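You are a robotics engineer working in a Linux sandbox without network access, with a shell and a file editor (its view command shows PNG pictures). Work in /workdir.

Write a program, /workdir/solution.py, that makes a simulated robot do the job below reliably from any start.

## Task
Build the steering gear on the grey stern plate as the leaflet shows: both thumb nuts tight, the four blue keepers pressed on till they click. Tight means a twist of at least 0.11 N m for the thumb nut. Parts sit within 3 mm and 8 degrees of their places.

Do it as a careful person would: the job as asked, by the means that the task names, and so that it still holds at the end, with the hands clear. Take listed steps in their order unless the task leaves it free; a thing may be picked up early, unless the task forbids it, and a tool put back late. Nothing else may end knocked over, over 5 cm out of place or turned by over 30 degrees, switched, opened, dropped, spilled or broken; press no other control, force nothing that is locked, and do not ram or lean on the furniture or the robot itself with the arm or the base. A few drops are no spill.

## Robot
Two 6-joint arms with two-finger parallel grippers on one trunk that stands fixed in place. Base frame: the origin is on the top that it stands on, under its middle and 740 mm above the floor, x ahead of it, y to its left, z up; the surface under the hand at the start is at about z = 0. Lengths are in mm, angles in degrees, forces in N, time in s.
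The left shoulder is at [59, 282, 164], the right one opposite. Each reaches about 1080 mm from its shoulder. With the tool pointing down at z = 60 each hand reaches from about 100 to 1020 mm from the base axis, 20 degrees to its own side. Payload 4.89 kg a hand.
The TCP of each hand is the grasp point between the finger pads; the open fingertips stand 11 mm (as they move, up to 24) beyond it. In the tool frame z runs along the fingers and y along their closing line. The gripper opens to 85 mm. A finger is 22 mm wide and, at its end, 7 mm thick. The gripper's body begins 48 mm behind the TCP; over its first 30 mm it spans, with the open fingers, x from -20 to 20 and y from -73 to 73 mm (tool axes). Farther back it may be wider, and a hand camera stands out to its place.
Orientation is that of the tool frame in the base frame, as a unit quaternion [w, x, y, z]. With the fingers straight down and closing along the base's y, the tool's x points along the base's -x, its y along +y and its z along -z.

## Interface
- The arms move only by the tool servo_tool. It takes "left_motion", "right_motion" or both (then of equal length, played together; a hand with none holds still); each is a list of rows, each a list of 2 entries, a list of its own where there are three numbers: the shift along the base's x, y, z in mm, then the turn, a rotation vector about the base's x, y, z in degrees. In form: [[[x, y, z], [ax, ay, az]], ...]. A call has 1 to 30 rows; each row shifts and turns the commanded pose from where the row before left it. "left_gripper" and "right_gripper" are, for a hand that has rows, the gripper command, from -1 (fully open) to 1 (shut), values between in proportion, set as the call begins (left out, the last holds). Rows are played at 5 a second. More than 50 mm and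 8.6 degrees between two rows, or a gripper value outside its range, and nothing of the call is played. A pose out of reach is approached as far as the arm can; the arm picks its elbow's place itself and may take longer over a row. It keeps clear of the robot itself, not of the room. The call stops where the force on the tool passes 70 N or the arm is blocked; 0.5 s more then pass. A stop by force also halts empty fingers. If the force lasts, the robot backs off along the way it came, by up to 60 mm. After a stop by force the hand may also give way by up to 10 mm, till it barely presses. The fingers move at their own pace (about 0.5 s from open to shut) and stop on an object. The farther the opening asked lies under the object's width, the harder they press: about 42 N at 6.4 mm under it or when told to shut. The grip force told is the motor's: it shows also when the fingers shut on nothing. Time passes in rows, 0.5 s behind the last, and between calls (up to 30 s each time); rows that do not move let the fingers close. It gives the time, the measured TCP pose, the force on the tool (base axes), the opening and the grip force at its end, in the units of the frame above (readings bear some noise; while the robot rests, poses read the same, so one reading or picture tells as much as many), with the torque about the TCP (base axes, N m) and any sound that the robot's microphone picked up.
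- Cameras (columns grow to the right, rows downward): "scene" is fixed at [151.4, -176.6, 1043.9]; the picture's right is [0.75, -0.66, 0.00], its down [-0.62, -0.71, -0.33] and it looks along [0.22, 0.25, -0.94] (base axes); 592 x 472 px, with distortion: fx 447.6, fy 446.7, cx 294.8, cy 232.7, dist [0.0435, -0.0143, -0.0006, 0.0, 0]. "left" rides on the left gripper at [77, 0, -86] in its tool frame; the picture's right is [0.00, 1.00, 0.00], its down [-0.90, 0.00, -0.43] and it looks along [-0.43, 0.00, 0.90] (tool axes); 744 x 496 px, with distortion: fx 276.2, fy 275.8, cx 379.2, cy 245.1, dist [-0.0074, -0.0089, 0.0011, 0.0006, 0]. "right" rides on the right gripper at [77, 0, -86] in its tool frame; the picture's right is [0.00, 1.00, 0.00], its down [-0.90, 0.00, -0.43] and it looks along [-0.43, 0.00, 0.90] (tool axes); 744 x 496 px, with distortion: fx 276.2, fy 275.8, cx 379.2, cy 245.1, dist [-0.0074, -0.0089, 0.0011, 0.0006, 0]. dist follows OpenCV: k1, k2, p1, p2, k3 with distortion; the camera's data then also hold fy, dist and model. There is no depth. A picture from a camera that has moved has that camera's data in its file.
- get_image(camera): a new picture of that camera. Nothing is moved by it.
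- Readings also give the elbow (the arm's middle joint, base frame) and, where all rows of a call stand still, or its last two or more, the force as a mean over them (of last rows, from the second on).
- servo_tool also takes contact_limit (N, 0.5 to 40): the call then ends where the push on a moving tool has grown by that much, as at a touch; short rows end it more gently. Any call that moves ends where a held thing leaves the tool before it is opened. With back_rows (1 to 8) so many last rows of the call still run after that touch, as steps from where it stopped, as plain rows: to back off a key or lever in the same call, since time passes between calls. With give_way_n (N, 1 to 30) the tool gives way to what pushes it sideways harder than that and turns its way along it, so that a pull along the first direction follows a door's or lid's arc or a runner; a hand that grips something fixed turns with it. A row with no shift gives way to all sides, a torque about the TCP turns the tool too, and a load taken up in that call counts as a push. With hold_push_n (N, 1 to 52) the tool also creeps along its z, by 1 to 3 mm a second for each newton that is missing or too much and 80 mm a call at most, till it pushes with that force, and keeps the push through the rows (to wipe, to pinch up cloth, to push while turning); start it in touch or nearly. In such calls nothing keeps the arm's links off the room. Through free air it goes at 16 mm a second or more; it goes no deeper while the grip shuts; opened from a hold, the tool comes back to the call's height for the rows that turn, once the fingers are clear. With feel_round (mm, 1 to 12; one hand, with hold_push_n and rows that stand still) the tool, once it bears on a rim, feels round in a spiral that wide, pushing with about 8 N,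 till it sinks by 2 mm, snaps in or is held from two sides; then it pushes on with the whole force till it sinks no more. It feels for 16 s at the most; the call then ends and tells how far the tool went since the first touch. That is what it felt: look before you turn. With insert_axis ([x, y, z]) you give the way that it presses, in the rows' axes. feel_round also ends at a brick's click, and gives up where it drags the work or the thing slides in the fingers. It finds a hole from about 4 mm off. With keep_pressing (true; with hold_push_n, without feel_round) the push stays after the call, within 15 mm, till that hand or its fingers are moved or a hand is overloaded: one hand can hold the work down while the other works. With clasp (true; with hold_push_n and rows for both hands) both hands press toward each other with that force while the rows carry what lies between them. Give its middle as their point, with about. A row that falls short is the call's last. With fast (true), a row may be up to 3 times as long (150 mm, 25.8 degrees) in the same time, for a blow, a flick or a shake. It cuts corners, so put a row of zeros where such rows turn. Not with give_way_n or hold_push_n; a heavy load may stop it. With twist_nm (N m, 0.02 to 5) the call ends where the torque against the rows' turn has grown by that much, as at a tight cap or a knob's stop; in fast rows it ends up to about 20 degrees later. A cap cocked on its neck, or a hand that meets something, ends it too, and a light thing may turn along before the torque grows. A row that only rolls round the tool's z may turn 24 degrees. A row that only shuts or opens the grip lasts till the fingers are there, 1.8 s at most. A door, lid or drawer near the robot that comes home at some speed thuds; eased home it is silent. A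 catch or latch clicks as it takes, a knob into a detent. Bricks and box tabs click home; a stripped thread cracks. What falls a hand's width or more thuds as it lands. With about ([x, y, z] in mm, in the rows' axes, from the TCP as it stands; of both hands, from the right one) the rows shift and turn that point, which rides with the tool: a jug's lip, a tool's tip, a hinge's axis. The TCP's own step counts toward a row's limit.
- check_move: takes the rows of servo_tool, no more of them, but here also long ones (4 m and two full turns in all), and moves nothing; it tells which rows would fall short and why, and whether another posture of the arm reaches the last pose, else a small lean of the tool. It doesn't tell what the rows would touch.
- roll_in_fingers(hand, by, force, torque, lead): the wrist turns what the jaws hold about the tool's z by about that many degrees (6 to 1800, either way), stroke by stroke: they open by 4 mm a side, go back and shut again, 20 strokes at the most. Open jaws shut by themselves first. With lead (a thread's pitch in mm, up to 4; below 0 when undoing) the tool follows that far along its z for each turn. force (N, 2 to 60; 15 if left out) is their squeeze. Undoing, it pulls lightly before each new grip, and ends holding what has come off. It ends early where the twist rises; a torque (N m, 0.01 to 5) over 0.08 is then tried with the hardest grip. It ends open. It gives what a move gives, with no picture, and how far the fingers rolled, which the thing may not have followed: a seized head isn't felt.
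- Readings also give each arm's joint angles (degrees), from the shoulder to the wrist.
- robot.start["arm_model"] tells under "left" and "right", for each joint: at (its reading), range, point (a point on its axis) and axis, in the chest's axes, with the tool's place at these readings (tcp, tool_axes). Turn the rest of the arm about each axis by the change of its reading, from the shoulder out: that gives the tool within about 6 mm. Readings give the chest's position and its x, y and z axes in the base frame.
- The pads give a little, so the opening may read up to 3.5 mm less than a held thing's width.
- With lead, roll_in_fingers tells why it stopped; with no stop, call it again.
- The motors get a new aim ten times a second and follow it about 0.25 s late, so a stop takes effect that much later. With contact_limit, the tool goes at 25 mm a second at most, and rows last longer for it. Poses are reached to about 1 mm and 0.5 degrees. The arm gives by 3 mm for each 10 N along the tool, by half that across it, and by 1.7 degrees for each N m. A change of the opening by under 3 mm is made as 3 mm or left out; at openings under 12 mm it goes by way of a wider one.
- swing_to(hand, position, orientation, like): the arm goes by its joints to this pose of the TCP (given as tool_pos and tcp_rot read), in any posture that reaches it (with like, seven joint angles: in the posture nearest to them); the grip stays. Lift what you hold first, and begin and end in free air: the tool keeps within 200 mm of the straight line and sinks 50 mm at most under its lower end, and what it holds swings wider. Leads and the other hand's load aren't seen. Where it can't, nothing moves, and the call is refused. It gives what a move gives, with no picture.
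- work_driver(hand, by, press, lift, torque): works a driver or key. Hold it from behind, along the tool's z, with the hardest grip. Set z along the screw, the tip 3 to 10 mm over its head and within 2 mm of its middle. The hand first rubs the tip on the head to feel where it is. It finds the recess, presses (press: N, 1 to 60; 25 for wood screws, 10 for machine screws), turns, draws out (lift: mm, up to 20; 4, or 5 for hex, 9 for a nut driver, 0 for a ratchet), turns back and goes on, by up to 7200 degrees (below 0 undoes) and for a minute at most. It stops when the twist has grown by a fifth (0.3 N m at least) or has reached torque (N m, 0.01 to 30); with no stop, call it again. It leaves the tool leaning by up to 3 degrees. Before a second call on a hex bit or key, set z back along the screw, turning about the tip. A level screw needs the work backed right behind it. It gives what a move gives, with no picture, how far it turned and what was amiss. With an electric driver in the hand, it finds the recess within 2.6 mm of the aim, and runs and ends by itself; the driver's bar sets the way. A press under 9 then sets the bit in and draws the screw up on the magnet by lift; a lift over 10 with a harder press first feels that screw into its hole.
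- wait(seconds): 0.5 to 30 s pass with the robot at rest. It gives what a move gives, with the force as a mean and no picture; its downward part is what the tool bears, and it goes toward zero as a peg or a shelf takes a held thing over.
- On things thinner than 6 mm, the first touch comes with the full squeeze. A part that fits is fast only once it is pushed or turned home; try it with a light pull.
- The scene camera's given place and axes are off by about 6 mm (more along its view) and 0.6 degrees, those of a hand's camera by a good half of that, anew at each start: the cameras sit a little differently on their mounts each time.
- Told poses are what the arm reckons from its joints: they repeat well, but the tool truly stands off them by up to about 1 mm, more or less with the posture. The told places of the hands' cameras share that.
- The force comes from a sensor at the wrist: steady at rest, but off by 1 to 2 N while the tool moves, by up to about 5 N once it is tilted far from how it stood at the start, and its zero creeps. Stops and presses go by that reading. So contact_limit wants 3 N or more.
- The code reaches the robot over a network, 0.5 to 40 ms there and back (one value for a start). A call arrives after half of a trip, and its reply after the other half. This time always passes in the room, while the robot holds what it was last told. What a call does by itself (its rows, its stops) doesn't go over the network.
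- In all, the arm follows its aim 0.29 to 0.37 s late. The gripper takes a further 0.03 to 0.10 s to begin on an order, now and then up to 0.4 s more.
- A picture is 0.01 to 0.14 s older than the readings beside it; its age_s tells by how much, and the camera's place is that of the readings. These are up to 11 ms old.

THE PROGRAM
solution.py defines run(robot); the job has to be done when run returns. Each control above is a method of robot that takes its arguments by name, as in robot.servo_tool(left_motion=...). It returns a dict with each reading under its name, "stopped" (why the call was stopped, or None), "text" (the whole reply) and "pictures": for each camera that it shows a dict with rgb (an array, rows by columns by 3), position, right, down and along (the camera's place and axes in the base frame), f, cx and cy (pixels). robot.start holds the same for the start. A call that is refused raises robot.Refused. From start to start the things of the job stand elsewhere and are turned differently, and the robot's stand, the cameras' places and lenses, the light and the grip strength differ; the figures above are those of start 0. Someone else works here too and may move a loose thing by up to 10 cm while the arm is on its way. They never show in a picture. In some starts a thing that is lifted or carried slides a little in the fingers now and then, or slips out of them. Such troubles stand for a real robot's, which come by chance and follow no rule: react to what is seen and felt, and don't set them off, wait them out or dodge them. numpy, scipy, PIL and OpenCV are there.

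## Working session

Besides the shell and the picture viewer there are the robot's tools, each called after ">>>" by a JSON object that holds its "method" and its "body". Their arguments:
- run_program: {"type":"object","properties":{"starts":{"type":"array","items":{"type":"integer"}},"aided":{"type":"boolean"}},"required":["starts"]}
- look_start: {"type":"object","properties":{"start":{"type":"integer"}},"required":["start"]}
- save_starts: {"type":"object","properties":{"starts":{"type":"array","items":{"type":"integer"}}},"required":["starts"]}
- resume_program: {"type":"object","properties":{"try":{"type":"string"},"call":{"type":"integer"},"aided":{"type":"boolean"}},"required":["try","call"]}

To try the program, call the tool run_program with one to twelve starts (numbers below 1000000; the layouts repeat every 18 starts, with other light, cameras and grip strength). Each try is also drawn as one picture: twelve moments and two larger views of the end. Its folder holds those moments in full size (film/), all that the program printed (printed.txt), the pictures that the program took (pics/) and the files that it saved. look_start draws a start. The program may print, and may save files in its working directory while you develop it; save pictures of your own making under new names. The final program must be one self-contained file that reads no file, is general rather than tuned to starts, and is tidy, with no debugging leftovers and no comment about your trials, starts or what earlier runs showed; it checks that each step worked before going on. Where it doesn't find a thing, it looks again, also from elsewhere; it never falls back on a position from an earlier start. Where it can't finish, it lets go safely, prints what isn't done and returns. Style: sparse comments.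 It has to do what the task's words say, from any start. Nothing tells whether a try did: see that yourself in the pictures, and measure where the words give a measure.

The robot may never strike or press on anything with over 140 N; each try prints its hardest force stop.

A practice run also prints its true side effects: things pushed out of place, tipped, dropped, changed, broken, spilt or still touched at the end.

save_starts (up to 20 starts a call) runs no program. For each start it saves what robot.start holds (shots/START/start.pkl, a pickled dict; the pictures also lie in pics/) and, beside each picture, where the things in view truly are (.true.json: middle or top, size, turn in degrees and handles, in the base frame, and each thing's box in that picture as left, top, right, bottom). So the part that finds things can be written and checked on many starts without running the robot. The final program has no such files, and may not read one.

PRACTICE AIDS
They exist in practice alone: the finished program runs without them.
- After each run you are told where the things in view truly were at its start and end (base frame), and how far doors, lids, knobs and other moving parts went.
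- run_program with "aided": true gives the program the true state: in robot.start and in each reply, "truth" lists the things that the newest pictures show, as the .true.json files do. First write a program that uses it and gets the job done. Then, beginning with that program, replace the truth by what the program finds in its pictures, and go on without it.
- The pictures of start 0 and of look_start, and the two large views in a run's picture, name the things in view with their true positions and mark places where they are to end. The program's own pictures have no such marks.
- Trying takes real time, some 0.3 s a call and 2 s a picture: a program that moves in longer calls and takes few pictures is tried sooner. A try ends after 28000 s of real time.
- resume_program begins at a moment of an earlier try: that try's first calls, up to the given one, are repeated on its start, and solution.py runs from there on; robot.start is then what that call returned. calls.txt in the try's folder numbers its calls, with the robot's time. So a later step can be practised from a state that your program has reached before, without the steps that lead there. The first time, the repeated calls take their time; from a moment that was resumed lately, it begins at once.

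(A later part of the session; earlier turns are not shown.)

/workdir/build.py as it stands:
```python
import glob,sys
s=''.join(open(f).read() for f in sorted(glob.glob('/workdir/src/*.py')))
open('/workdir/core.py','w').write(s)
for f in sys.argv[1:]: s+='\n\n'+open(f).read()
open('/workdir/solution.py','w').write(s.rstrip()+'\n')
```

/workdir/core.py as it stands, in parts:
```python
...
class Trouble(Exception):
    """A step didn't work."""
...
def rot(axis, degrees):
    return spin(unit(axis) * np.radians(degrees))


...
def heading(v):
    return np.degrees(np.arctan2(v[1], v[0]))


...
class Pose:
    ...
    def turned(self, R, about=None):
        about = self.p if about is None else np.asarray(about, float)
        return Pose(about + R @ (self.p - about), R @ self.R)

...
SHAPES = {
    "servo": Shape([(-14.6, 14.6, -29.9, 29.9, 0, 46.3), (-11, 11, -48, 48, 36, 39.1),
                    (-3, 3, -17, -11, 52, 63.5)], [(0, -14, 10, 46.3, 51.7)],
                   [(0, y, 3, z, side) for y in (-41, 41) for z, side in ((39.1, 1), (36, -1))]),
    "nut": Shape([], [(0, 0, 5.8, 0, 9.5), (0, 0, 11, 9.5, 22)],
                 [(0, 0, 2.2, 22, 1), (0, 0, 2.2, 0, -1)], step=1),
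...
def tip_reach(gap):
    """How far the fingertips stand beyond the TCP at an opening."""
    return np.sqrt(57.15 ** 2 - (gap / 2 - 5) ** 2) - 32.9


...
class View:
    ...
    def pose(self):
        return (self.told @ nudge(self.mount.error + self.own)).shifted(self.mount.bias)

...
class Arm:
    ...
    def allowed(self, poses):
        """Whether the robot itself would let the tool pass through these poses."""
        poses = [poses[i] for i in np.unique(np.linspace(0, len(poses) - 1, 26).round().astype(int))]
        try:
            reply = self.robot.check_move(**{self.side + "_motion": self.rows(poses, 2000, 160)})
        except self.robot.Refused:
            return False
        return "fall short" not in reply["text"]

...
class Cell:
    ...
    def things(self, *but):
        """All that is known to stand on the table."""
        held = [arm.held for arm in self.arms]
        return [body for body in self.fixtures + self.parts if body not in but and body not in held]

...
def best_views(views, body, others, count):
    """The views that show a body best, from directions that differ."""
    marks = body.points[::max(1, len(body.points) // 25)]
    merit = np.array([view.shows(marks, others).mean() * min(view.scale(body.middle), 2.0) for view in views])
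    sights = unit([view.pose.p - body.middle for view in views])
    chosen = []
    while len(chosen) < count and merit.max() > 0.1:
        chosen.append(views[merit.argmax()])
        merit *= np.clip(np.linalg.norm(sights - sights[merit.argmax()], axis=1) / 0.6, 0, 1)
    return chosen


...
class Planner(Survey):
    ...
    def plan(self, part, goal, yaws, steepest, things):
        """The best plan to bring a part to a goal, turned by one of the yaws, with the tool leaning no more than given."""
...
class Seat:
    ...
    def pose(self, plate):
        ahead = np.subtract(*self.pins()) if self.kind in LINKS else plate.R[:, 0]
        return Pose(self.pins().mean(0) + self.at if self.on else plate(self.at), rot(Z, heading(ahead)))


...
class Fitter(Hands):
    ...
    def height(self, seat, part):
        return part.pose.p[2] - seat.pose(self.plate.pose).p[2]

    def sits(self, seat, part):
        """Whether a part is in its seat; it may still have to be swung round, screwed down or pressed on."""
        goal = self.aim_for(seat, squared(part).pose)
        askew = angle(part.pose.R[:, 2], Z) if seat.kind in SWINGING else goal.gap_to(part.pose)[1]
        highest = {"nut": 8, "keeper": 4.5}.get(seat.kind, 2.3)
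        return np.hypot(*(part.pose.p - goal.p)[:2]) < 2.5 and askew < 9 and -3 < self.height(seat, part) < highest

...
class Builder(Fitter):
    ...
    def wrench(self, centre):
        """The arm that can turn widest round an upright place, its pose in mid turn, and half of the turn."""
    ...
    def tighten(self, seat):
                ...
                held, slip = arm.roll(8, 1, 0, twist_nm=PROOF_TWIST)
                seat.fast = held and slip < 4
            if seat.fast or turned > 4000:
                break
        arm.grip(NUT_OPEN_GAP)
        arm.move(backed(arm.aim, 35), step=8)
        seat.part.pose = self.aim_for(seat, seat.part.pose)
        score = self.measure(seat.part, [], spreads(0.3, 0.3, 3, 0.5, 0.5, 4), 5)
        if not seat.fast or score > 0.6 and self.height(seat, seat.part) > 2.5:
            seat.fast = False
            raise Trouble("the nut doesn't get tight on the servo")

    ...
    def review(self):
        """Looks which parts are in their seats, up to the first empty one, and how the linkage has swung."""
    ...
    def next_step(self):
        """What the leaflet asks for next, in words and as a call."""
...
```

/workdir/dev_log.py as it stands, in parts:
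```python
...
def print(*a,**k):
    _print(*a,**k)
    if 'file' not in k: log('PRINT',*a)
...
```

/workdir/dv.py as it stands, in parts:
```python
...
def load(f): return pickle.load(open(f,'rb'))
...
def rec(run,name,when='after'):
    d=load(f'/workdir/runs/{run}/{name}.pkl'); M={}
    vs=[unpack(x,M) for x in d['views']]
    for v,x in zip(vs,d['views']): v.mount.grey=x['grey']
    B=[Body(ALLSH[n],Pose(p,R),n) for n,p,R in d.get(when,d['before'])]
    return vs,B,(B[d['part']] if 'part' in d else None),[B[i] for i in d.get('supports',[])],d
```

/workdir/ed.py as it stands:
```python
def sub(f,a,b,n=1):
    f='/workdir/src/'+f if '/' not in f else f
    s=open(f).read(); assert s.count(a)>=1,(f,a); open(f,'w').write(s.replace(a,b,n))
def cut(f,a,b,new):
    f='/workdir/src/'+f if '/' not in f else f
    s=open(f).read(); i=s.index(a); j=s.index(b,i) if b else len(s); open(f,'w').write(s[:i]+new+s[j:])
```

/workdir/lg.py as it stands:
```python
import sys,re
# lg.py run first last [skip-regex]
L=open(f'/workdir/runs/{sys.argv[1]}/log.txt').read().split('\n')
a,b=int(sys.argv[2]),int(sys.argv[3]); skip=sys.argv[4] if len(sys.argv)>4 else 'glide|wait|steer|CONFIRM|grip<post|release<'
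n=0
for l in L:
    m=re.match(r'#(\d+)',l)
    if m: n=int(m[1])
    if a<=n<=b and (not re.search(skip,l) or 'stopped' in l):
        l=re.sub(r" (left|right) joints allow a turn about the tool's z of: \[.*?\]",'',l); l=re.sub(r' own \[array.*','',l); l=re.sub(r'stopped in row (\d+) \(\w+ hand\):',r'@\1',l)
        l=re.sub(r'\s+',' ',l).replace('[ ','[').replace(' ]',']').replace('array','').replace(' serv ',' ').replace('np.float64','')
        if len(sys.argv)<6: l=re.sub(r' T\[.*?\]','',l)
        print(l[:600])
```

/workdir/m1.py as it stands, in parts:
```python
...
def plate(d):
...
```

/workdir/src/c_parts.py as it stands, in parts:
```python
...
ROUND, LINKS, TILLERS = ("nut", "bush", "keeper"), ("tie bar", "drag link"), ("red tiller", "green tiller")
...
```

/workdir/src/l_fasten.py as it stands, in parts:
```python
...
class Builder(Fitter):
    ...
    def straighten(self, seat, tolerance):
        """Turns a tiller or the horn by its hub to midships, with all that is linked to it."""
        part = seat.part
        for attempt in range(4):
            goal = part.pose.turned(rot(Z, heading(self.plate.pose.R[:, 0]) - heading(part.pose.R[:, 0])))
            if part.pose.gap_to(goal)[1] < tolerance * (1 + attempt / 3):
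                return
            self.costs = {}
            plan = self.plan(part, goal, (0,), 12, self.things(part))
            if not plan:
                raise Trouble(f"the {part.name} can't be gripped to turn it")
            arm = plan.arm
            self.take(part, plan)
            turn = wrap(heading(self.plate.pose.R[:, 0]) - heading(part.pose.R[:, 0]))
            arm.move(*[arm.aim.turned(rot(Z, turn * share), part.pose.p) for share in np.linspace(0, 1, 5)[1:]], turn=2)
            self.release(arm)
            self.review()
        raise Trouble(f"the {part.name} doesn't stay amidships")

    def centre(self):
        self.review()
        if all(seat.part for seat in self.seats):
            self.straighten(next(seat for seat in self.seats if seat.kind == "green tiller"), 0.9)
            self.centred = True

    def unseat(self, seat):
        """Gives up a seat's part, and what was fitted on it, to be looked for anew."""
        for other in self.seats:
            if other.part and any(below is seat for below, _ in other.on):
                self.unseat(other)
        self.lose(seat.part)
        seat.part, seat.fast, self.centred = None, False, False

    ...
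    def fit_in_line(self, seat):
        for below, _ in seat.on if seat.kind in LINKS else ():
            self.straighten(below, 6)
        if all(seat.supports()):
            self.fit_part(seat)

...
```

```bash
cd /workdir && python3 - <<'E'
from ed import *
sub('g_find.py','merit.max() > 0.1','merit.max(initial=0) > 0.1')
sub('l_fasten.py','self.height(seat, seat.part) > 2.5','self.height(seat, seat.part) > 3')
E
python3 build.py dev_log.py && cat > t13.py <<'E'
# offline smoke test: wrench/stances/straighten plan on a recorded scene
from dv import *
import core
vs,B,part,sup,d=rec('017_start7','m28')
st=load('shots/7/start.pkl')
class R: start=st; Refused=Exception
b=Builder(R); b.fixtures=[x for x in B if x.name not in SHAPES]; b.parts=[x for x in B if x.name in SHAPES]; b.plate=[x for x in B if x.name=='plate'][0]; b.floor=75
b.make_way=lambda *a:None
for s in b.seats:
    g=s.pose(b.plate.pose).p; s.part=min((x for x in b.parts if x.name==s.kind),key=lambda x:np.linalg.norm(x.pose.p-g)); b.fitted.append(s.part)
    print(s.kind,b.sits(s,s.part),round(b.height(s,s.part),1),end='; ')
for s in b.seats[1:3]:
    t=time.time(); a,tool,h=b.wrench(b.plate.pose((*s.at[:2],90))); print(a.side,heading(tool.R[:,0]),h,time.time()-t)
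for s in b.seats[5:8]:
    t=time.time(); p=b.plan(s.part,s.part.pose.turned(rot(Z,3)),(0,),12,b.things(s.part)); print(s.kind,p and (p.arm.side,p.score,p.width,p.tool((0,0,tip_reach(p.width)))),time.time()-t)
b.look_round=lambda *a:vs
t=time.time(); b.review(); print(time.time()-t,[bool(s.part) for s in b.seats], b.next_step()[0])
E
OMP_NUM_THREADS=1 python3 t13.py 2>&1 | tail -12 | cut -c1-400
```

```text
servo True 0.3; nut True -0.3; nut False -4.0; bush True 0.0; bush True 0.7; red tiller True -0.5; green tiller True -0.7; horn True -0.1; tie bar True 1.1; drag link True 0.7; keeper True 0.6; keeper True 0.3; keeper True 0.0; keeper True 1.4; left 135.0 130 0.06390905380249023
left 149.99999999999997 130 0.07202601432800293
red tiller ('left', np.float64(0.9859349530552107), 16, array([0., 0., 3.])) 1.2012555599212646
green tiller ('left', np.float64(0.9363899038179182), 16, array([0., 0., 3.])) 1.2335896492004395
horn None 0.7906603813171387
1.0934216976165771 [True, True, True, True, True, True, True, True, True, True, True, True, True, True] tighten the nut
```

```bash
cd /workdir && python3 - <<'E'
from ed import *
L='l_fasten.py'
sub(L,'''with all that is linked to it."""''','''with all that is linked to it; tells whether it is there."""''')
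sub(L,'''tolerance * (1 + attempt / 3):
                return
''','''tolerance * (1 + attempt / 3):
                return True
''')
sub(L,'''                raise Trouble(f"the {part.name} can't be gripped to turn it")
''','''                break
''')
sub(L,'''        raise Trouble(f"the {part.name} doesn't stay amidships")
''','''        return False
''')
cut(L,'    def centre(self)','    def unseat','''    def centre(self):
        self.review()
        green = next(seat for seat in self.seats if seat.kind == "green tiller")
        if all(seat.part for seat in self.seats):
            self.centred = self.straighten(green, 0.9)
        if not self.centred:
            raise Trouble("the gear doesn't stand amidships")

''')
sub(L,'''        for below, _ in seat.on if seat.kind in LINKS else ():
            self.straighten(below, 6)
''','''        for below, _ in seat.on if seat.kind in LINKS else ():
            if below.part:
                self.straighten(below, 6)
''')
E
python3 build.py dev_log.py
```

```text
(no output)
```

>>> {"method": "run_program", "body": {"starts": [0,1,2,3,4,5,6,8,9,10,11,15]}}

```text
start 0: the program did not end by itself; ended at 18 s after 18 calls; force stops 0; side effects: none; picture: runs/020_start0/film.png
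truly, at the start (base frame, mm): steering servo middle [166.0, -225.0, 32.0], turned -92.0 degrees; rudder bush middle [454.0, -3.0, 14.0], turned 112.0 degrees; rudder bush middle [394.0, -25.0, 14.0], turned 23.0 degrees; red tiller middle [352.0, 324.0, 7.0], turned 81.0 degrees; green tiller middle [476.0, -219.0, 7.0], turned 0.0 degrees; servo horn middle [534.0, -123.0, 10.0], turned 177.0 degrees; tie bar middle [505.0, 70.0, 14.0], turned -90.0 degrees; drag link middle [454.0, 76.0, 14.0], turned -91.0 degrees; thumb nut middle [145.0, 294.0, 11.0], turned -40.0 degrees; thumb nut middle [486.0, -61.0, 11.0], turned 154.0 degrees; link keeper middle [210.0, 134.0, 7.0], turned -88.0 degrees; link keeper middle [465.0, 224.0, 7.0], turned -77.0 degrees; link keeper middle [374.0, -244.0, 7.0], turned 174.0 degrees; link keeper middle [436.0, 175.0, 7.0], turned -3.0 degrees; leaflet middle [667.0, 31.0, 133.0], turned -89.0 degrees; fore deck middle [535.0, 441.0, 9.0], turned -90.0 degrees
truly, at the end (base frame, mm): steering servo middle [166.0, -225.0, 32.0], turned -92.0 degrees; rudder bush middle [454.0, -3.0, 14.0], turned 112.0 degrees; rudder bush middle [394.0, -25.0, 14.0], turned 23.0 degrees; red tiller middle [352.0, 324.0, 7.0], turned 81.0 degrees; green tiller middle [476.0, -219.0, 7.0], turned 0.0 degrees; servo horn middle [534.0, -123.0, 10.0], turned 177.0 degrees; tie bar middle [505.0, 70.0, 14.0], turned -90.0 degrees; drag link middle [454.0, 76.0, 14.0], turned -91.0 degrees; thumb nut middle [145.0, 294.0, 11.0], turned -40.0 degrees; thumb nut middle [486.0, -61.0, 11.0], turned 154.0 degrees; link keeper middle [210.0, 134.0, 7.0], turned -88.0 degrees; link keeper middle [465.0, 224.0, 7.0], turned -77.0 degrees; link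 keeper middle [374.0, -244.0, 7.0], turned 174.0 degrees; link keeper middle [436.0, 175.0, 7.0], turned -3.0 degrees; leaflet middle [667.0, 31.0, 133.0], turned -89.0 degrees; wheelhouse roof middle [280.0, 390.0, 12.0], turned -90.0 degrees

start 1: the program did not end by itself; ended at 132 s after 148 calls; force stops 0; side effects: none; picture: runs/020_start1/film.png
truly, at the start (base frame, mm): steering servo middle [166.0, -190.0, 32.0], turned 36.0 degrees; rudder bush middle [150.0, -52.0, 14.0], turned 163.0 degrees; rudder bush middle [202.0, -123.0, 14.0], turned 2.0 degrees; red tiller middle [220.0, 98.0, 10.0], turned -12.0 degrees; green tiller middle [370.0, -303.0, 7.0], turned -149.0 degrees; servo horn middle [462.0, -69.0, 10.0], turned 27.0 degrees; tie bar middle [506.0, 49.0, 14.0], turned -92.0 degrees; drag link middle [455.0, 70.0, 15.0], turned -90.0 degrees; thumb nut middle [401.0, 197.0, 11.0], turned 0.0 degrees; thumb nut middle [530.0, -102.0, 11.0], turned 98.0 degrees; link keeper middle [516.0, 229.0, 7.0], turned -139.0 degrees; link keeper middle [170.0, 265.0, 7.0], turned 57.0 degrees; link keeper middle [421.0, -13.0, 7.0], turned 129.0 degrees; link keeper middle [456.0, -8.0, 7.0], turned -80.0 degrees; leaflet middle [667.0, 57.0, 133.0], turned -89.0 degrees; fore deck middle [535.0, 441.0, 9.0], turned -90.0 degrees
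truly, at the end (base frame, mm): steering servo middle [166.0, -190.0, 32.0], turned 36.0 degrees; rudder bush middle [150.0, -52.0, 14.0], turned 163.0 degrees; rudder bush middle [202.0, -123.0, 14.0], turned 2.0 degrees; red tiller middle [220.0, 98.0, 10.0], turned -12.0 degrees; green tiller middle [370.0, -303.0, 7.0], turned -149.0 degrees; servo horn middle [462.0, -69.0, 10.0], turned 27.0 degrees; tie bar middle [506.0, 49.0, 14.0], turned -92.0 degrees; drag link middle [455.0, 70.0, 15.0], turned -90.0 degrees; thumb nut middle [401.0, 197.0, 11.0], turned 0.0 degrees; thumb nut middle [530.0, -102.0, 11.0], turned 98.0 degrees; link keeper middle [516.0, 229.0, 7.0], turned -139.0 degrees; link keeper middle [170.0, 265.0, 7.0], turned 57.0 degrees; link keeper middle [421.0, -13.0, 7.0], turned 129.0 degrees; link keeper middle [456.0, -8.0, 7.0], turned -80.0 degrees; wheelhouse roof middle [280.0, 390.0, 12.0], turned -90.0 degrees; wheelhouse middle [280.0, 480.0, 22.0], turned -90.0 degrees

start 2: the program did not end by itself; ended at 128 s after 113 calls; force stops 0; side effects: none; picture: runs/020_start2/film.png
truly, at the start (base frame, mm): steering servo middle [134.0, -131.0, 32.0], turned -176.0 degrees; rudder bush middle [487.0, 210.0, 14.0], turned -174.0 degrees; rudder bush middle [132.0, -60.0, 14.0], turned -46.0 degrees; red tiller middle [146.0, 136.0, 7.0], turned -162.0 degrees; green tiller middle [435.0, -431.0, 7.0], turned 27.0 degrees; servo horn middle [285.0, -409.0, 10.0], turned 152.0 degrees; tie bar middle [503.0, -48.0, 14.0], turned -95.0 degrees; drag link middle [455.0, -30.0, 15.0], turned -90.0 degrees; thumb nut middle [177.0, 10.0, 11.0], turned -166.0 degrees; thumb nut middle [222.0, -9.0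, 11.0], turned -135.0 degrees; link keeper middle [479.0, 172.0, 7.0], turned -62.0 degrees; link keeper middle [420.0, 223.0, 7.0], turned -127.0 degrees; link keeper middle [533.0, 170.0, 7.0], turned -86.0 degrees; link keeper middle [443.0, -337.0, 7.0], turned -166.0 degrees; leaflet middle [638.0, -146.0, 133.0], turned -90.0 degrees; fore deck middle [535.0, 341.0, 9.0], turned -90.0 degrees
truly, at the end (base frame, mm): steering servo middle [134.0, -131.0, 32.0], turned -176.0 degrees; rudder bush middle [487.0, 210.0, 14.0], turned -174.0 degrees; rudder bush middle [132.0, -60.0, 14.0], turned -46.0 degrees; red tiller middle [146.0, 136.0, 7.0], turned -162.0 degrees; green tiller middle [435.0, -431.0, 7.0], turned 27.0 degrees; servo horn middle [285.0, -409.0, 10.0], turned 152.0 degrees; tie bar middle [503.0, -48.0, 14.0], turned -95.0 degrees; drag link middle [455.0, -30.0, 15.0], turned -90.0 degrees; thumb nut middle [177.0, 10.0, 11.0], turned -166.0 degrees; thumb nut middle [222.0, -9.0, 11.0], turned -135.0 degrees; link keeper middle [479.0, 172.0, 7.0], turned -62.0 degrees; link keeper middle [420.0, 223.0, 7.0], turned -127.0 degrees; link keeper middle [533.0, 170.0, 7.0], turned -86.0 degrees; link keeper middle [443.0, -337.0, 7.0], turned -166.0 degrees; wheelhouse roof middle [280.0, 290.0, 12.0], turned -90.0 degrees; wheelhouse middle [280.0, 380.0, 22.0], turned -90.0 degrees

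start 3: the program ran to its end; ended at 762 s after 459 calls; force stops 6, the hardest at 76 N; side effects: none; picture: runs/020_start3/film.png
truly, at the start (base frame, mm): steering servo middle [512.0, -255.0, 32.0], turned 52.0 degrees; rudder bush middle [268.0, -54.0, 8.0], turned -161.0 degrees; rudder bush middle [385.0, -102.0, 18.0], turned 132.0 degrees; red tiller middle [118.0, 190.0, 7.0], turned 148.0 degrees; green tiller middle [159.0, -18.0, 7.0], turned 152.0 degrees; servo horn middle [211.0, -157.0, 10.0], turned 11.0 degrees; tie bar middle [517.0, 63.0, 14.0], turned -90.0 degrees; drag link middle [455.0, 70.0, 15.0], turned -90.0 degrees; thumb nut middle [413.0, 58.0, 12.0], turned -178.0 degrees; thumb nut middle [157.0, -121.0, 11.0], turned -111.0 degrees; link keeper middle [396.0, 166.0, 7.0], turned 30.0 degrees; link keeper middle [177.0, 119.0, 7.0], turned 24.0 degrees; link keeper middle [427.0, -235.0, 7.0], turned 37.0 degrees; link keeper middle [487.0, 245.0, 7.0], turned -156.0 degrees; leaflet middle [656.0, 29.0, 133.0], turned -94.0 degrees
truly, at the end (base frame, mm): steering servo middle [269.0, 111.0, 45.0], turned -90.0 degrees; rudder bush middle [268.0, -54.0, 8.0], turned -161.0 degrees; rudder bush middle [385.0, -102.0, 18.0], turned 132.0 degrees; red tiller middle [118.0, 190.0, 7.0], turned 148.0 degrees; green tiller middle [159.0, -18.0, 7.0], turned 152.0 degrees; servo horn middle [211.0, -157.0, 10.0], turned 11.0 degrees; tie bar middle [517.0, 63.0, 14.0], turned -90.0 degrees; drag link middle [455.0, 70.0, 15.0], turned -90.0 degrees; thumb nut middle [413.0, 58.0, 12.0], turned -178.0 degrees; thumb nut middle [270.0, 69.0, 66.0], turned -13.0 degrees; link keeper middle [396.0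, 166.0, 7.0], turned 30.0 degrees; link keeper middle [177.0, 119.0, 7.0], turned 24.0 degrees; link keeper middle [427.0, -235.0, 7.0], turned 37.0 degrees; link keeper middle [487.0, 245.0, 7.0], turned -156.0 degrees; leaflet middle [656.0, 29.0, 133.0], turned -94.0 degrees; wheelhouse roof middle [280.0, 390.0, 12.0], turned -90.0 degrees
Trouble while trying to tighten the nut: the nut isn't on its stud
Trouble while trying to tighten the nut: the nut isn't on its stud
Trouble while trying to tighten the nut: the nut isn't on its stud
Trouble while trying to tighten the nut: the nut isn't on its stud
Trouble while trying to tighten the nut: the nut isn't on its stud
Trouble while trying to tighten the nut: the nut isn't on its stud
Not done: a nut isn't fitted; a nut isn't fitted; a bush isn't fitted; a bush isn't fitted; a red tiller isn't fitted; a green tiller isn't fitted; a horn isn't fitted; a tie bar isn't fitted; a drag link isn't fitted; a keeper isn't fitted; a keeper isn't fitted; a keeper isn't fitted; a keeper isn't fitted; the linkage isn't centred
calls 459 time 761.5 cpu 72

start 4: the program ran to its end; ended at 1836 s after 1341 calls; force stops 8, the hardest at 100 N; side effects: none; picture: runs/020_start4/film.png
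truly, at the start (base frame, mm): steering servo middle [449.0, -257.0, 32.0], turned -95.0 degrees; rudder bush middle [403.0, 122.0, 14.0], turned 5.0 degrees; rudder bush middle [293.0, -198.0, 18.0], turned -60.0 degrees; red tiller middle [84.0, 214.0, 7.0], turned 102.0 degrees; green tiller middle [234.0, -338.0, 7.0], turned 20.0 degrees; servo horn middle [126.0, 21.0, 10.0], turned -179.0 degrees; tie bar middle [447.0, -24.0, 14.0], turned -99.0 degrees; drag link middle [405.0, -30.0, 15.0], turned -90.0 degrees; thumb nut middle [200.0, 86.0, 11.0], turned 157.0 degrees; thumb nut middle [420.0, -154.0, 11.0], turned -106.0 degrees; link keeper middle [358.0, 241.0, 7.0], turned 119.0 degrees; link keeper middle [402.0, 221.0, 7.0], turned -147.0 degrees; link keeper middle [354.0, -314.0, 7.0], turned -118.0 degrees; leaflet middle [591.0, -106.0, 133.0], turned -89.0 degrees; fore deck middle [485.0, 341.0, 9.0], turned -90.0 degrees; aft deck middle [355.0, 345.0, 16.0], turned -90.0 degrees
truly, at the end (base frame, mm): steering servo middle [220.0, 10.0, 45.0], turned -90.0 degrees; rudder bush middle [320.0, 20.0, 50.0], turned -53.0 degrees; rudder bush middle [320.0, -80.0, 50.0], turned -31.0 degrees; red tiller middle [300.0, 20.0, 57.0], turned -91.0 degrees; green tiller middle [285.0, -79.0, 56.0], turned -91.0 degrees; servo horn middle [234.0, -3.0, 73.0], turned -90.0 degrees; tie bar middle [279.0, -29.0, 70.0], turned -91.0 degrees; drag link middle [249.0, -41.0, 69.0], turned -91.0 degrees; thumb nut middle [220.0, 51.0, 63.0], turned 97.0 degrees; thumb nut middle [220.0, -31.0, 63.0], turned -85.0 degrees; link keeper middle [248.0, -79.0, 77.0], turned 68.0 degrees; link keeper middle [279.0, 20.0, 80.0], turned 164.0 degrees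; link keeper middle [278.0, -79.0, 79.0], turned -62.0 degrees; link keeper middle [251.0, -3.0, 81.0], turned -94.0 degrees; leaflet middle [591.0, -106.0, 133.0], turned -89.0 degrees; wheelhouse roof middle [230.0, 290.0, 12.0], turned -90.0 degrees
Trouble while trying to fit the green tiller: the right arm finds no way
the right arm finds no way
the right arm finds no way
the right arm finds no way
the right arm finds no way
Trouble while trying to fit the green tiller: the right arm finds no way
the right arm finds no way
the right arm finds no way
the right arm finds no way
the right arm finds no way
Trouble while trying to press the keeper on: there is no room to press the keeper on
Trouble while trying to press the keeper on: there is no room to press the keeper on
Trouble while trying to press the keeper on: there is no room to press the keeper on
Trouble while trying to press the keeper on: there is no room to press the keeper on
Trouble while trying to press the keeper on: there is no room to press the keeper on
Trouble while trying to press the keeper on: there is no room to press the keeper on
Not done: a keeper isn't fast; the linkage isn't centred
calls 1341 time 1836.4 cpu 157

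start 5: the program ran to its end; ended at 665 s after 446 calls; force stops 9, the hardest at 80 N; side effects: none; picture: runs/020_start5/film.png
truly, at the start (base frame, mm): steering servo middle [504.0, -130.0, 32.0], turned 121.0 degrees; rudder bush middle [123.0, 193.0, 14.0], turned -156.0 degrees; rudder bush middle [456.0, -39.0, 14.0], turned -62.0 degrees; red tiller middle [266.0, -44.0, 15.0], turned 60.0 degrees; green tiller middle [393.0, -238.0, 7.0], turned -32.0 degrees; servo horn middle [147.0, 52.0, 10.0], turned 38.0 degrees; tie bar middle [498.0, 0.0, 10.0], turned -85.0 degrees; drag link middle [455.0, 70.0, 15.0], turned -90.0 degrees; thumb nut middle [413.0, 18.0, 12.0], turned 142.0 degrees; thumb nut middle [347.0, -45.0, 11.0], turned -55.0 degrees; link keeper middle [218.0, 169.0, 7.0], turned -1.0 degrees; link keeper middle [139.0, 136.0, 7.0], turned 52.0 degrees; link keeper middle [483.0, -332.0, 7.0], turned -22.0 degrees; link keeper middle [206.0, 104.0, 7.0], turned -53.0 degrees; leaflet middle [662.0, -39.0, 133.0], turned -88.0 degrees
truly, at the end (base frame, mm): steering servo middle [270.0, 111.0, 45.0], turned -90.0 degrees; rudder bush middle [123.0, 193.0, 14.0], turned -156.0 degrees; rudder bush middle [456.0, -39.0, 14.0], turned -62.0 degrees; red tiller middle [266.0, -44.0, 15.0], turned 60.0 degrees; green tiller middle [393.0, -238.0, 7.0], turned -32.0 degrees; servo horn middle [147.0, 52.0, 10.0], turned 38.0 degrees; tie bar middle [498.0, 0.0, 10.0], turned -85.0 degrees; drag link middle [455.0, 70.0, 15.0], turned -90.0 degrees; thumb nut middle [413.0, 18.0, 12.0], turned 142.0 degrees; thumb nut middle [270.0, 69.0, 66.0], turned 8.0 degrees; link keeper middle [218.0, 169.0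, 7.0], turned -1.0 degrees; link keeper middle [139.0, 136.0, 7.0], turned 52.0 degrees; link keeper middle [483.0, -332.0, 7.0], turned -22.0 degrees; link keeper middle [206.0, 104.0, 7.0], turned -53.0 degrees; wheelhouse roof middle [280.0, 390.0, 12.0], turned -90.0 degrees; leaflet middle [662.0, -39.0, 133.0], turned -88.0 degrees
Trouble while trying to tighten the nut: the nut isn't on its stud
Trouble while trying to tighten the nut: the nut isn't on its stud
Trouble while trying to tighten the nut: the nut isn't on its stud
Trouble while trying to tighten the nut: the nut isn't on its stud
Trouble while trying to tighten the nut: the nut isn't on its stud
Trouble while trying to tighten the nut: the nut isn't on its stud
Not done: a nut isn't fitted; a nut isn't fitted; a bush isn't fitted; a bush isn't fitted; a red tiller isn't fitted; a green tiller isn't fitted; a horn isn't fitted; a tie bar isn't fitted; a drag link isn't fitted; a keeper isn't fitted; a keeper isn't fitted; a keeper isn't fitted; a keeper isn't fitted; the linkage isn't centred
calls 446 time 665.1 cpu 72

start 6: the program ran to its end; ended at 789 s after 479 calls; force stops 8, the hardest at 81 N; side effects: none; picture: runs/020_start6/film.png
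truly, at the start (base frame, mm): steering servo middle [478.0, -199.0, 32.0], turned 71.0 degrees; rudder bush middle [118.0, 39.0, 14.0], turned 159.0 degrees; rudder bush middle [476.0, -15.0, 14.0], turned 27.0 degrees; red tiller middle [475.0, 201.0, 7.0], turned -5.0 degrees; green tiller middle [299.0, 198.0, 10.0], turned 138.0 degrees; servo horn middle [508.0, -94.0, 10.0], turned -39.0 degrees; tie bar middle [501.0, 75.0, 14.0], turned -93.0 degrees; drag link middle [460.0, 67.0, 15.0], turned -92.0 degrees; thumb nut middle [297.0, 252.0, 15.0], turned -179.0 degrees; thumb nut middle [121.0, -117.0, 11.0], turned 102.0 degrees; link keeper middle [536.0, -12.0, 7.0], turned 62.0 degrees; link keeper middle [579.0, 178.0, 7.0], turned 107.0 degrees; link keeper middle [216.0, -207.0, 7.0], turned 71.0 degrees; link keeper middle [231.0, 84.0, 7.0], turned 25.0 degrees; leaflet middle [661.0, -78.0, 133.0], turned -91.0 degrees
truly, at the end (base frame, mm): steering servo middle [269.0, 110.0, 45.0], turned -90.0 degrees; rudder bush middle [118.0, 39.0, 14.0], turned 159.0 degrees; rudder bush middle [476.0, -15.0, 14.0], turned 27.0 degrees; red tiller middle [475.0, 201.0, 7.0], turned -5.0 degrees; green tiller middle [299.0, 198.0, 10.0], turned 138.0 degrees; servo horn middle [508.0, -94.0, 10.0], turned -39.0 degrees; tie bar middle [501.0, 75.0, 14.0], turned -93.0 degrees; drag link middle [460.0, 67.0, 15.0], turned -92.0 degrees; thumb nut middle [270.0, 69.0, 66.0], turned -54.0 degrees; thumb nut middle [121.0, -117.0, 11.0], turned 102.0 degrees; link keeper middle [536.0, -12.0, 7.0], turned 62.0 degrees; link keeper middle [579.0, 178.0, 7.0], turned 107.0 degrees; link keeper middle [216.0, -207.0, 7.0], turned 71.0 degrees; link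 keeper middle [231.0, 84.0, 7.0], turned 25.0 degrees; wheelhouse roof middle [280.0, 390.0, 12.0], turned -90.0 degrees; leaflet middle [661.0, -78.0, 133.0], turned -91.0 degrees
Trouble while trying to tighten the nut: the nut isn't on its stud
Trouble while trying to tighten the nut: the nut isn't on its stud
Trouble while trying to tighten the nut: the nut isn't on its stud
Trouble while trying to tighten the nut: the nut isn't on its stud
Trouble while trying to tighten the nut: the nut isn't on its stud
Trouble while trying to tighten the nut: the nut isn't on its stud
Not done: a nut isn't fitted; a nut isn't fitted; a bush isn't fitted; a bush isn't fitted; a red tiller isn't fitted; a green tiller isn't fitted; a horn isn't fitted; a tie bar isn't fitted; a drag link isn't fitted; a keeper isn't fitted; a keeper isn't fitted; a keeper isn't fitted; a keeper isn't fitted; the linkage isn't centred
calls 479 time 788.6 cpu 73

start 8: the program ran to its end; ended at 756 s after 445 calls; force stops 6, the hardest at 76 N; side effects: none; picture: runs/020_start8/film.png
truly, at the start (base frame, mm): steering servo middle [148.0, -32.0, 32.0], turned 73.0 degrees; rudder bush middle [366.0, 278.0, 14.0], turned 97.0 degrees; rudder bush middle [352.0, -379.0, 14.0], turned 16.0 degrees; red tiller middle [285.0, 264.0, 9.0], turned -122.0 degrees; green tiller middle [348.0, 21.0, 21.0], turned 0.0 degrees; servo horn middle [295.0, -268.0, 10.0], turned -116.0 degrees; tie bar middle [441.0, 22.0, 14.0], turned -95.0 degrees; drag link middle [405.0, 20.0, 15.0], turned -90.0 degrees; thumb nut middle [131.0, 258.0, 11.0], turned 77.0 degrees; thumb nut middle [298.0, -361.0, 11.0], turned -1.0 degrees; link keeper middle [153.0, 138.0, 7.0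], turned 3.0 degrees; link keeper middle [131.0, 57.0, 7.0], turned -76.0 degrees; link keeper middle [431.0, -71.0, 7.0], turned 156.0 degrees; link keeper middle [183.0, -290.0, 7.0], turned 163.0 degrees; leaflet middle [614.0, -20.0, 133.0], turned -90.0 degrees; fore deck middle [485.0, 391.0, 9.0], turned -90.0 degrees
truly, at the end (base frame, mm): steering servo middle [219.0, 60.0, 45.0], turned -90.0 degrees; rudder bush middle [366.0, 278.0, 14.0], turned 97.0 degrees; rudder bush middle [352.0, -379.0, 14.0], turned 16.0 degrees; red tiller middle [285.0, 264.0, 9.0], turned -122.0 degrees; green tiller middle [348.0, 21.0, 21.0], turned 0.0 degrees; servo horn middle [295.0, -268.0, 10.0], turned -116.0 degrees; tie bar middle [441.0, 22.0, 14.0], turned -95.0 degrees; drag link middle [405.0, 20.0, 15.0], turned -90.0 degrees; thumb nut middle [220.0, 19.0, 66.0], turned -4.0 degrees; thumb nut middle [298.0, -361.0, 11.0], turned -1.0 degrees; link keeper middle [153.0, 138.0, 7.0], turned 3.0 degrees; link keeper middle [131.0, 57.0, 7.0], turned -76.0 degrees; link keeper middle [431.0, -71.0, 7.0], turned 156.0 degrees; link keeper middle [183.0, -290.0, 7.0], turned 163.0 degrees; wheelhouse roof middle [230.0, 340.0, 12.0], turned -90.0 degrees; leaflet middle [614.0, -20.0, 133.0], turned -90.0 degrees
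Trouble while trying to tighten the nut: the nut isn't on its stud
Trouble while trying to tighten the nut: the nut isn't on its stud
Trouble while trying to tighten the nut: the nut isn't on its stud
Trouble while trying to tighten the nut: the nut isn't on its stud
Trouble while trying to tighten the nut: the nut isn't on its stud
Trouble while trying to tighten the nut: the nut isn't on its stud
Not done: a nut isn't fitted; a nut isn't fitted; a bush isn't fitted; a bush isn't fitted; a red tiller isn't fitted; a green tiller isn't fitted; a horn isn't fitted; a tie bar isn't fitted; a drag link isn't fitted; a keeper isn't fitted; a keeper isn't fitted; a keeper isn't fitted; a keeper isn't fitted; the linkage isn't centred
calls 445 time 756.4 cpu 70

start 9: the program did not end by itself; ended at 19 s after 18 calls; force stops 0; side effects: none; picture: runs/020_start9/film.png
truly, at the start (base frame, mm): steering servo middle [103.0, -106.0, 32.0], turned 79.0 degrees; rudder bush middle [262.0, 293.0, 18.0], turned -80.0 degrees; rudder bush middle [511.0, -166.0, 14.0], turned 138.0 degrees; red tiller middle [216.0, -25.0, 7.0], turned -62.0 degrees; green tiller middle [251.0, -102.0, 11.0], turned 25.0 degrees; servo horn middle [525.0, -287.0, 10.0], turned -130.0 degrees; tie bar middle [514.0, 76.0, 14.0], turned -87.0 degrees; drag link middle [455.0, 70.0, 15.0], turned -90.0 degrees; thumb nut middle [561.0, 282.0, 11.0], turned -48.0 degrees; thumb nut middle [357.0, -39.0, 12.0], turned 129.0 degrees; link keeper middle [205.0, 245.0, 7.0], turned -64.0 degrees; link keeper middle [415.0, 139.0, 7.0], turned -22.0 degrees; link keeper middle [440.0, -23.0, 7.0], turned -15.0 degrees; link keeper middle [423.0, 92.0, 7.0], turned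 -97.0 degrees; leaflet middle [647.0, 28.0, 133.0], turned -91.0 degrees; fore deck middle [535.0, 441.0, 9.0], turned -90.0 degrees
truly, at the end (base frame, mm): steering servo middle [103.0, -106.0, 32.0], turned 79.0 degrees; rudder bush middle [262.0, 293.0, 18.0], turned -80.0 degrees; rudder bush middle [511.0, -166.0, 14.0], turned 138.0 degrees; red tiller middle [216.0, -25.0, 7.0], turned -62.0 degrees; green tiller middle [251.0, -102.0, 11.0], turned 25.0 degrees; servo horn middle [525.0, -287.0, 10.0], turned -130.0 degrees; tie bar middle [514.0, 76.0, 14.0], turned -87.0 degrees; drag link middle [455.0, 70.0, 15.0], turned -90.0 degrees; thumb nut middle [561.0, 282.0, 11.0], turned -48.0 degrees; thumb nut middle [357.0, -39.0, 12.0], turned 129.0 degrees; link keeper middle [205.0, 245.0, 7.0], turned -64.0 degrees; link keeper middle [415.0, 139.0, 7.0], turned -22.0 degrees; link keeper middle [440.0, -23.0, 7.0], turned -15.0 degrees; link keeper middle [423.0, 92.0, 7.0], turned -97.0 degrees; leaflet middle [647.0, 28.0, 133.0], turned -91.0 degrees; wheelhouse roof middle [280.0, 390.0, 12.0], turned -90.0 degrees

start 10: the program ran to its end; ended at 812 s after 488 calls; force stops 8, the hardest at 76 N; side effects: none; picture: runs/020_start10/film.png
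truly, at the start (base frame, mm): steering servo middle [277.0, -365.0, 32.0], turned 175.0 degrees; rudder bush middle [136.0, 69.0, 14.0], turned -93.0 degrees; rudder bush middle [236.0, -34.0, 14.0], turned -107.0 degrees; red tiller middle [307.0, 258.0, 11.0], turned 20.0 degrees; green tiller middle [473.0, -73.0, 7.0], turned 126.0 degrees; servo horn middle [387.0, -320.0, 10.0], turned -144.0 degrees; tie bar middle [490.0, 105.0, 14.0], turned -91.0 degrees; drag link middle [455.0, 70.0, 15.0], turned -90.0 degrees; thumb nut middle [209.0, 196.0, 11.0], turned 116.0 degrees; thumb nut middle [153.0, -25.0, 11.0], turned -42.0 degrees; link keeper middle [326.0, 179.0, 7.0], turned -49.0 degrees; link keeper middle [443.0, 304.0, 7.0], turned -108.0 degrees; link keeper middle [131.0, -76.0, 7.0], turned 105.0 degrees; link keeper middle [465.0, 197.0, 7.0], turned 91.0 degrees; leaflet middle [664.0, 30.0, 133.0], turned -90.0 degrees; fore deck middle [535.0, 441.0, 9.0], turned -90.0 degrees
truly, at the end (base frame, mm): steering servo middle [269.0, 110.0, 45.0], turned -90.0 degrees; rudder bush middle [136.0, 69.0, 14.0], turned -93.0 degrees; rudder bush middle [236.0, -34.0, 14.0], turned -107.0 degrees; red tiller middle [307.0, 258.0, 11.0], turned 20.0 degrees; green tiller middle [473.0, -73.0, 7.0], turned 126.0 degrees; servo horn middle [387.0, -320.0, 10.0], turned -144.0 degrees; tie bar middle [490.0, 105.0, 14.0], turned -91.0 degrees; drag link middle [455.0, 70.0, 15.0], turned -90.0 degrees; thumb nut middle [209.0, 196.0, 11.0], turned 116.0 degrees; thumb nut middle [270.0, 69.0, 66.0], turned -106.0 degrees; link keeper middle [326.0, 179.0, 7.0], turned -49.0 degrees; link keeper middle [443.0, 304.0, 7.0], turned -108.0 degrees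; link keeper middle [131.0, -76.0, 7.0], turned 105.0 degrees; link keeper middle [465.0, 197.0, 7.0], turned 91.0 degrees; wheelhouse roof middle [280.0, 390.0, 12.0], turned -90.0 degrees; leaflet middle [664.0, 30.0, 133.0], turned -90.0 degrees
Trouble while trying to tighten the nut: the nut isn't on its stud
Trouble while trying to tighten the nut: the nut isn't on its stud
Trouble while trying to tighten the nut: the nut isn't on its stud
Trouble while trying to tighten the nut: the nut isn't on its stud
Trouble while trying to tighten the nut: the nut isn't on its stud
Trouble while trying to tighten the nut: the nut isn't on its stud
Not done: a nut isn't fitted; a nut isn't fitted; a bush isn't fitted; a bush isn't fitted; a red tiller isn't fitted; a green tiller isn't fitted; a horn isn't fitted; a tie bar isn't fitted; a drag link isn't fitted; a keeper isn't fitted; a keeper isn't fitted; a keeper isn't fitted; a keeper isn't fitted; the linkage isn't centred
calls 488 time 812.1 cpu 73

start 11: the program ran to its end; ended at 882 s after 490 calls; force stops 6, the hardest at 83 N; side effects: none; picture: runs/020_start11/film.png
truly, at the start (base frame, mm): steering servo middle [319.0, -311.0, 32.0], turned 37.0 degrees; rudder bush middle [520.0, 296.0, 14.0], turned 161.0 degrees; rudder bush middle [202.0, -88.0, 14.0], turned -67.0 degrees; red tiller middle [341.0, 218.0, 11.0], turned 43.0 degrees; green tiller middle [291.0, -120.0, 11.0], turned 177.0 degrees; servo horn middle [210.0, 75.0, 10.0], turned 94.0 degrees; tie bar middle [496.0, 69.0, 14.0], turned -97.0 degrees; drag link middle [455.0, 70.0, 15.0], turned -90.0 degrees; thumb nut middle [232.0, 119.0, 12.0], turned -32.0 degrees; thumb nut middle [218.0, -187.0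, 11.0], turned -65.0 degrees; link keeper middle [433.0, -13.0, 7.0], turned -171.0 degrees; link keeper middle [157.0, 48.0, 7.0], turned -9.0 degrees; link keeper middle [466.0, 257.0, 7.0], turned 171.0 degrees; link keeper middle [430.0, -244.0, 7.0], turned -121.0 degrees; leaflet middle [646.0, 31.0, 133.0], turned -93.0 degrees; fore deck middle [535.0, 441.0, 9.0], turned -90.0 degrees
truly, at the end (base frame, mm): steering servo middle [269.0, 110.0, 45.0], turned -90.0 degrees; rudder bush middle [520.0, 296.0, 14.0], turned 161.0 degrees; rudder bush middle [202.0, -88.0, 14.0], turned -67.0 degrees; red tiller middle [341.0, 218.0, 11.0], turned 43.0 degrees; green tiller middle [291.0, -120.0, 11.0], turned 177.0 degrees; servo horn middle [210.0, 75.0, 10.0], turned 94.0 degrees; tie bar middle [496.0, 69.0, 14.0], turned -97.0 degrees; drag link middle [455.0, 70.0, 15.0], turned -90.0 degrees; thumb nut middle [232.0, 119.0, 12.0], turned -32.0 degrees; thumb nut middle [270.0, 69.0, 64.0], turned 108.0 degrees; link keeper middle [433.0, -13.0, 7.0], turned -171.0 degrees; link keeper middle [157.0, 48.0, 7.0], turned -9.0 degrees; link keeper middle [466.0, 257.0, 7.0], turned 171.0 degrees; link keeper middle [430.0, -244.0, 7.0], turned -121.0 degrees; leaflet middle [646.0, 31.0, 133.0], turned -93.0 degrees; wheelhouse roof middle [280.0, 390.0, 12.0], turned -90.0 degrees
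Trouble while trying to tighten the nut: the nut isn't on its stud
Trouble while trying to tighten the nut: the nut isn't on its stud
Trouble while trying to tighten the nut: the nut isn't on its stud
Trouble while trying to tighten the nut: the nut isn't on its stud
Trouble while trying to tighten the nut: the nut isn't on its stud
Trouble while trying to tighten the nut: the nut isn't on its stud
Not done: a nut isn't fitted; a nut isn't fitted; a bush isn't fitted; a bush isn't fitted; a red tiller isn't fitted; a green tiller isn't fitted; a horn isn't fitted; a tie bar isn't fitted; a drag link isn't fitted; a keeper isn't fitted; a keeper isn't fitted; a keeper isn't fitted; a keeper isn't fitted; the linkage isn't centred
calls 490 time 881.6 cpu 79

start 15: the program ran to its end; ended at 812 s after 495 calls; force stops 6, the hardest at 89 N; side effects: none; picture: runs/020_start15/film.png
truly, at the start (base frame, mm): steering servo middle [156.0, -142.0, 32.0], turned -84.0 degrees; rudder bush middle [317.0, 213.0, 18.0], turned 162.0 degrees; rudder bush middle [353.0, -261.0, 14.0], turned 23.0 degrees; red tiller middle [165.0, 25.0, 9.0], turned -22.0 degrees; green tiller middle [266.0, -79.0, 13.0], turned 76.0 degrees; servo horn middle [109.0, -182.0, 10.0], turned 174.0 degrees; tie bar middle [484.0, -36.0, 3.0], turned -90.0 degrees; drag link middle [405.0, 20.0, 15.0], turned -90.0 degrees; thumb nut middle [555.0, 226.0, 11.0], turned 155.0 degrees; thumb nut middle [257.0, 131.0, 12.0], turned -173.0 degrees; link keeper middle [410.0, 285.0, 7.0], turned 95.0 degrees; link keeper middle [410.0, 120.0, 7.0], turned 166.0 degrees; link keeper middle [340.0, -403.0, 7.0], turned -142.0 degrees; link keeper middle [431.0,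 -245.0, 7.0], turned 12.0 degrees; leaflet middle [609.0, -36.0, 133.0], turned -91.0 degrees
truly, at the end (base frame, mm): steering servo middle [219.0, 60.0, 45.0], turned -90.0 degrees; rudder bush middle [317.0, 213.0, 18.0], turned 162.0 degrees; rudder bush middle [353.0, -261.0, 14.0], turned 23.0 degrees; red tiller middle [165.0, 25.0, 9.0], turned -22.0 degrees; green tiller middle [266.0, -79.0, 13.0], turned 76.0 degrees; servo horn middle [109.0, -182.0, 10.0], turned 174.0 degrees; tie bar middle [484.0, -36.0, 3.0], turned -90.0 degrees; drag link middle [405.0, 20.0, 15.0], turned -90.0 degrees; thumb nut middle [613.0, 226.0, 11.0], turned 156.0 degrees; thumb nut middle [220.0, 19.0, 66.0], turned -48.0 degrees; link keeper middle [410.0, 285.0, 7.0], turned 95.0 degrees; link keeper middle [410.0, 120.0, 7.0], turned 166.0 degrees; link keeper middle [340.0, -403.0, 7.0], turned -142.0 degrees; link keeper middle [431.0, -245.0, 7.0], turned 12.0 degrees; leaflet middle [609.0, -36.0, 133.0], turned -91.0 degrees; wheelhouse roof middle [230.0, 340.0, 12.0], turned -90.0 degrees
Trouble while trying to fit the nut: the nut isn't where it was
Trouble while trying to tighten the nut: the nut isn't on its stud
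Trouble while trying to tighten the nut: the nut isn't on its stud
Trouble while trying to tighten the nut: the nut isn't on its stud
Trouble while trying to tighten the nut: the nut doesn't get tight on the servo
Trouble while trying to tighten the nut: the nut isn't on its stud
Trouble while trying to tighten the nut: the nut isn't on its stud
Not done: a nut isn't fitted; a nut isn't fitted; a bush isn't fitted; a bush isn't fitted; a red tiller isn't fitted; a green tiller isn't fitted; a horn isn't fitted; a tie bar isn't fitted; a drag link isn't fitted; a keeper isn't fitted; a keeper isn't fitted; a keeper isn't fitted; a keeper isn't fitted; the linkage isn't centred
calls 495 time 811.6 cpu 75
```

```bash
cd /workdir; for s in 0 1 2 9; do echo == $s; cat runs/020_start$s/printed.txt | tail -3 | cut -c1-300; tail -2 runs/020_start$s/log.txt | cut -c1-160;  tail -1 runs/020_start$s/calls.txt | cut -c1-200; done; free -g; cat /sys/fs/cgroup/memory.max /sys/fs/cgroup/memory.events 2>/dev/null; N=$(grep "STEP tighten" runs/020_start3/log.txt | head -1 | awk '{print $6}'); python3 lg.py 020_start3 $N $((N+22)) 'xxx' T | cut -c1-300
```

```text
== 0
#16 17s r serv glide<travel p[330.  -95.  335.6] F[-0.3  0.4  0. ] T[-0.06 -0.03 -0.01] g85.3/0.1  right joints allow a turn about the tool's z of: [230.0, -110
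#17 18s r wait look_from<find_fixtures p[330.  -95.  335.6] F[-0.3  0.4 -0.3] T[-0.06 -0.03 -0.01] g85.3/0.1  
18 17.8 s get_image
== 1
#146 131s r serv glide<travel p[-203.08 -348.07  195.12] F[0.  0.  0.2] T[0.02 0.01 0.01] g85.2/0.1  right joints allow a turn about the tool's z of: [40.0, -10
#147 132s r wait look_from<sweep p[-203.08 -347.97  195.12] F[ 0.  -0.4 -0.1] T[0.07 0.01 0.  ] g85.2/0.1  
148 131.7 s get_image
== 2
#111 127s r serv glide<travel p[-146.26 -361.05  235.94] F[-0.1  0.3  0.4] T[ 0.02 -0.03 -0.01] g85.1/0.2  right joints allow a turn about the tool's z of: [10.
#112 128s r wait look_from<sweep p[-146.26 -361.05  235.94] F[-0.2  0.5  0.1] T[ 0.   -0.05 -0.01] g85.1/0.1  
113 127.8 s get_image
== 9
#16 18s r serv glide<travel p[330.6 -95.2 335.8] F[-0.5  0.4 -0.7] T[-0.03 -0.08 -0.01] g85.0/0.0  right joints allow a turn about the tool's z of: [230.0, -110
#17 19s r wait look_from<find_fixtures p[330.6 -95.1 335.7] F[-0.2  0.7 -1. ] T[-0.06 -0.03 -0.01] g85.0/0.2  
18 19.1 s get_image
               total        used        free      shared  buff/cache   available
Mem:               3           0           3           0           0           3
Swap:              0           0           0
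#224 270s r glide<travel p[-246.37 -121.62 421.29] F[0.1 0.9 0.3] T[-0.12 0.03 -0.06] g30.8/0.1 
#225 271s l grip<tighten p[-6.91 59. 133.68] F[0.8 0.2 -2.] T[-0.27 0.18 -0.16] g31.3/0.2 
#227 275s l glide<travel p[-100.17 -0.8 115.22] F[0.7 0.2 0.5] T[-0.01 0.12 0.] g31.3/0.0 
#228 277s l feel<tighten p[-100.2 -1.12 89.92] F[0.4 0.6 0.5] T[-0.07 0.07 0.] g31.3/0.1 
#229 279s l roll<tighten p[-80.8 4.66 94.11] F[-1.5 -2.3 5.2] T[-0.04 0.11 0.06] g31.5/0.1 @7 the force on the tool passed its limit at 76 N (the readings stops so far: 1, the hardest at 76 N
#230 281s l roll<tighten p[-76.61 3.78 91.59] F[0.2 0.4 -0.3] T[-0.06 0.02 0.01] g18.9/0.0 @6 the torque grew by the amount asked stops so far: 1, the hardest at 76 N
#231 286s l roll<tighten p[-76.11 3.48 91.79] F[1.4 1. 0.1] T[-0.13 0.09 0.02] g0.0/32.5 stops so far: 1, the hardest at 76 N
#232 288s l roll<tighten p[-72.26 13.4 90.36] F[15.2 37.9 3.7] T[0.51 0.1 -0.77] g29.9/0.0 stops so far: 1, the hardest at 76 N
#233 291s l roll<tighten p[-72.81 2.29 89.87] F[2.7 0.8 -0.5] T[0.04 -0.01 0.03] g18.9/0.0 @9 the torque grew by the amount asked stops so far: 1, the hardest at 76 N
#234 296s l roll<tighten p[-72.91 1.79 89.47] F[0.3 0.6 -0.2] T[-0.09 0.07 0.] g0.0/32.3 stops so far: 1, the hardest at 76 N
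#235 298s l roll<tighten p[-69.85 12.21 90.25] F[13.2 39.4 4.3] T[0.51 0.1 -0.94] g29.9/0.0 stops so far: 1, the hardest at 76 N
#236 301s l roll<tighten p[-71.61 0.8 90.06] F[-0.5 -0.3 -0.2] T[0.03 -0.03 0.1] g18.9/0.4 @9 the torque grew by the amount asked stops so far: 1, the hardest at 76 N
#237 306s l roll<tighten p[-71.31 0.9 89.56] F[0.1 0.7 0.3] T[-0.07 0.02 -0.01] g0.0/28.2 stops so far: 1, the hardest at 76 N
#238 308s l roll<tighten p[-70.3 0.81 90.56] F[4.1 1.9 1.3] T[-0.07 0.05 0.01] g32.0/0.1 stops so far: 1, the hardest at 76 N
#239 312s l roll<tighten p[-68.7 -0.49 90.45] F[0.8 0.8 -0.5] T[0.02 -0.15 0.03] g18.4/0.1 @10 the torque grew by the amount asked stops so far: 1, the hardest at 76 N
#240 316s l roll<tighten p[-69.2 -0.99 89.55] F[0.6 0.3 -0.5] T[-0.03 0.08 -0.01] g0.0/31.0 stops so far: 1, the hardest at 76 N
#241 319s l roll<tighten p[-67.8 -0.78 90.35] F[4.7 3. 0.1] T[-0.09 0.01 -0.03] g31.5/0.1 stops so far: 1, the hardest at 76 N
#242 322s l roll<tighten p[-67.09 -3.28 89.44] F[0.3 0.2 0.6] T[0. 0.05 0.] g18.9/0.1 @10 the torque grew by the amount asked stops so far: 1, the hardest at 76 N
#243 327s l roll<tighten p[-67.39 -3.38 88.95] F[0.2 0.5 0.] T[-0.06 0.06 -0.01] g0.0/32.0 stops so far: 1, the hardest at 76 N
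#244 330s l roll<tighten p[-66.59 -3.38 90.24] F[4.2 0.7 -0.5] T[-0.13 0.03 0.02] g31.5/0.1 stops so far: 1, the hardest at 76 N
```

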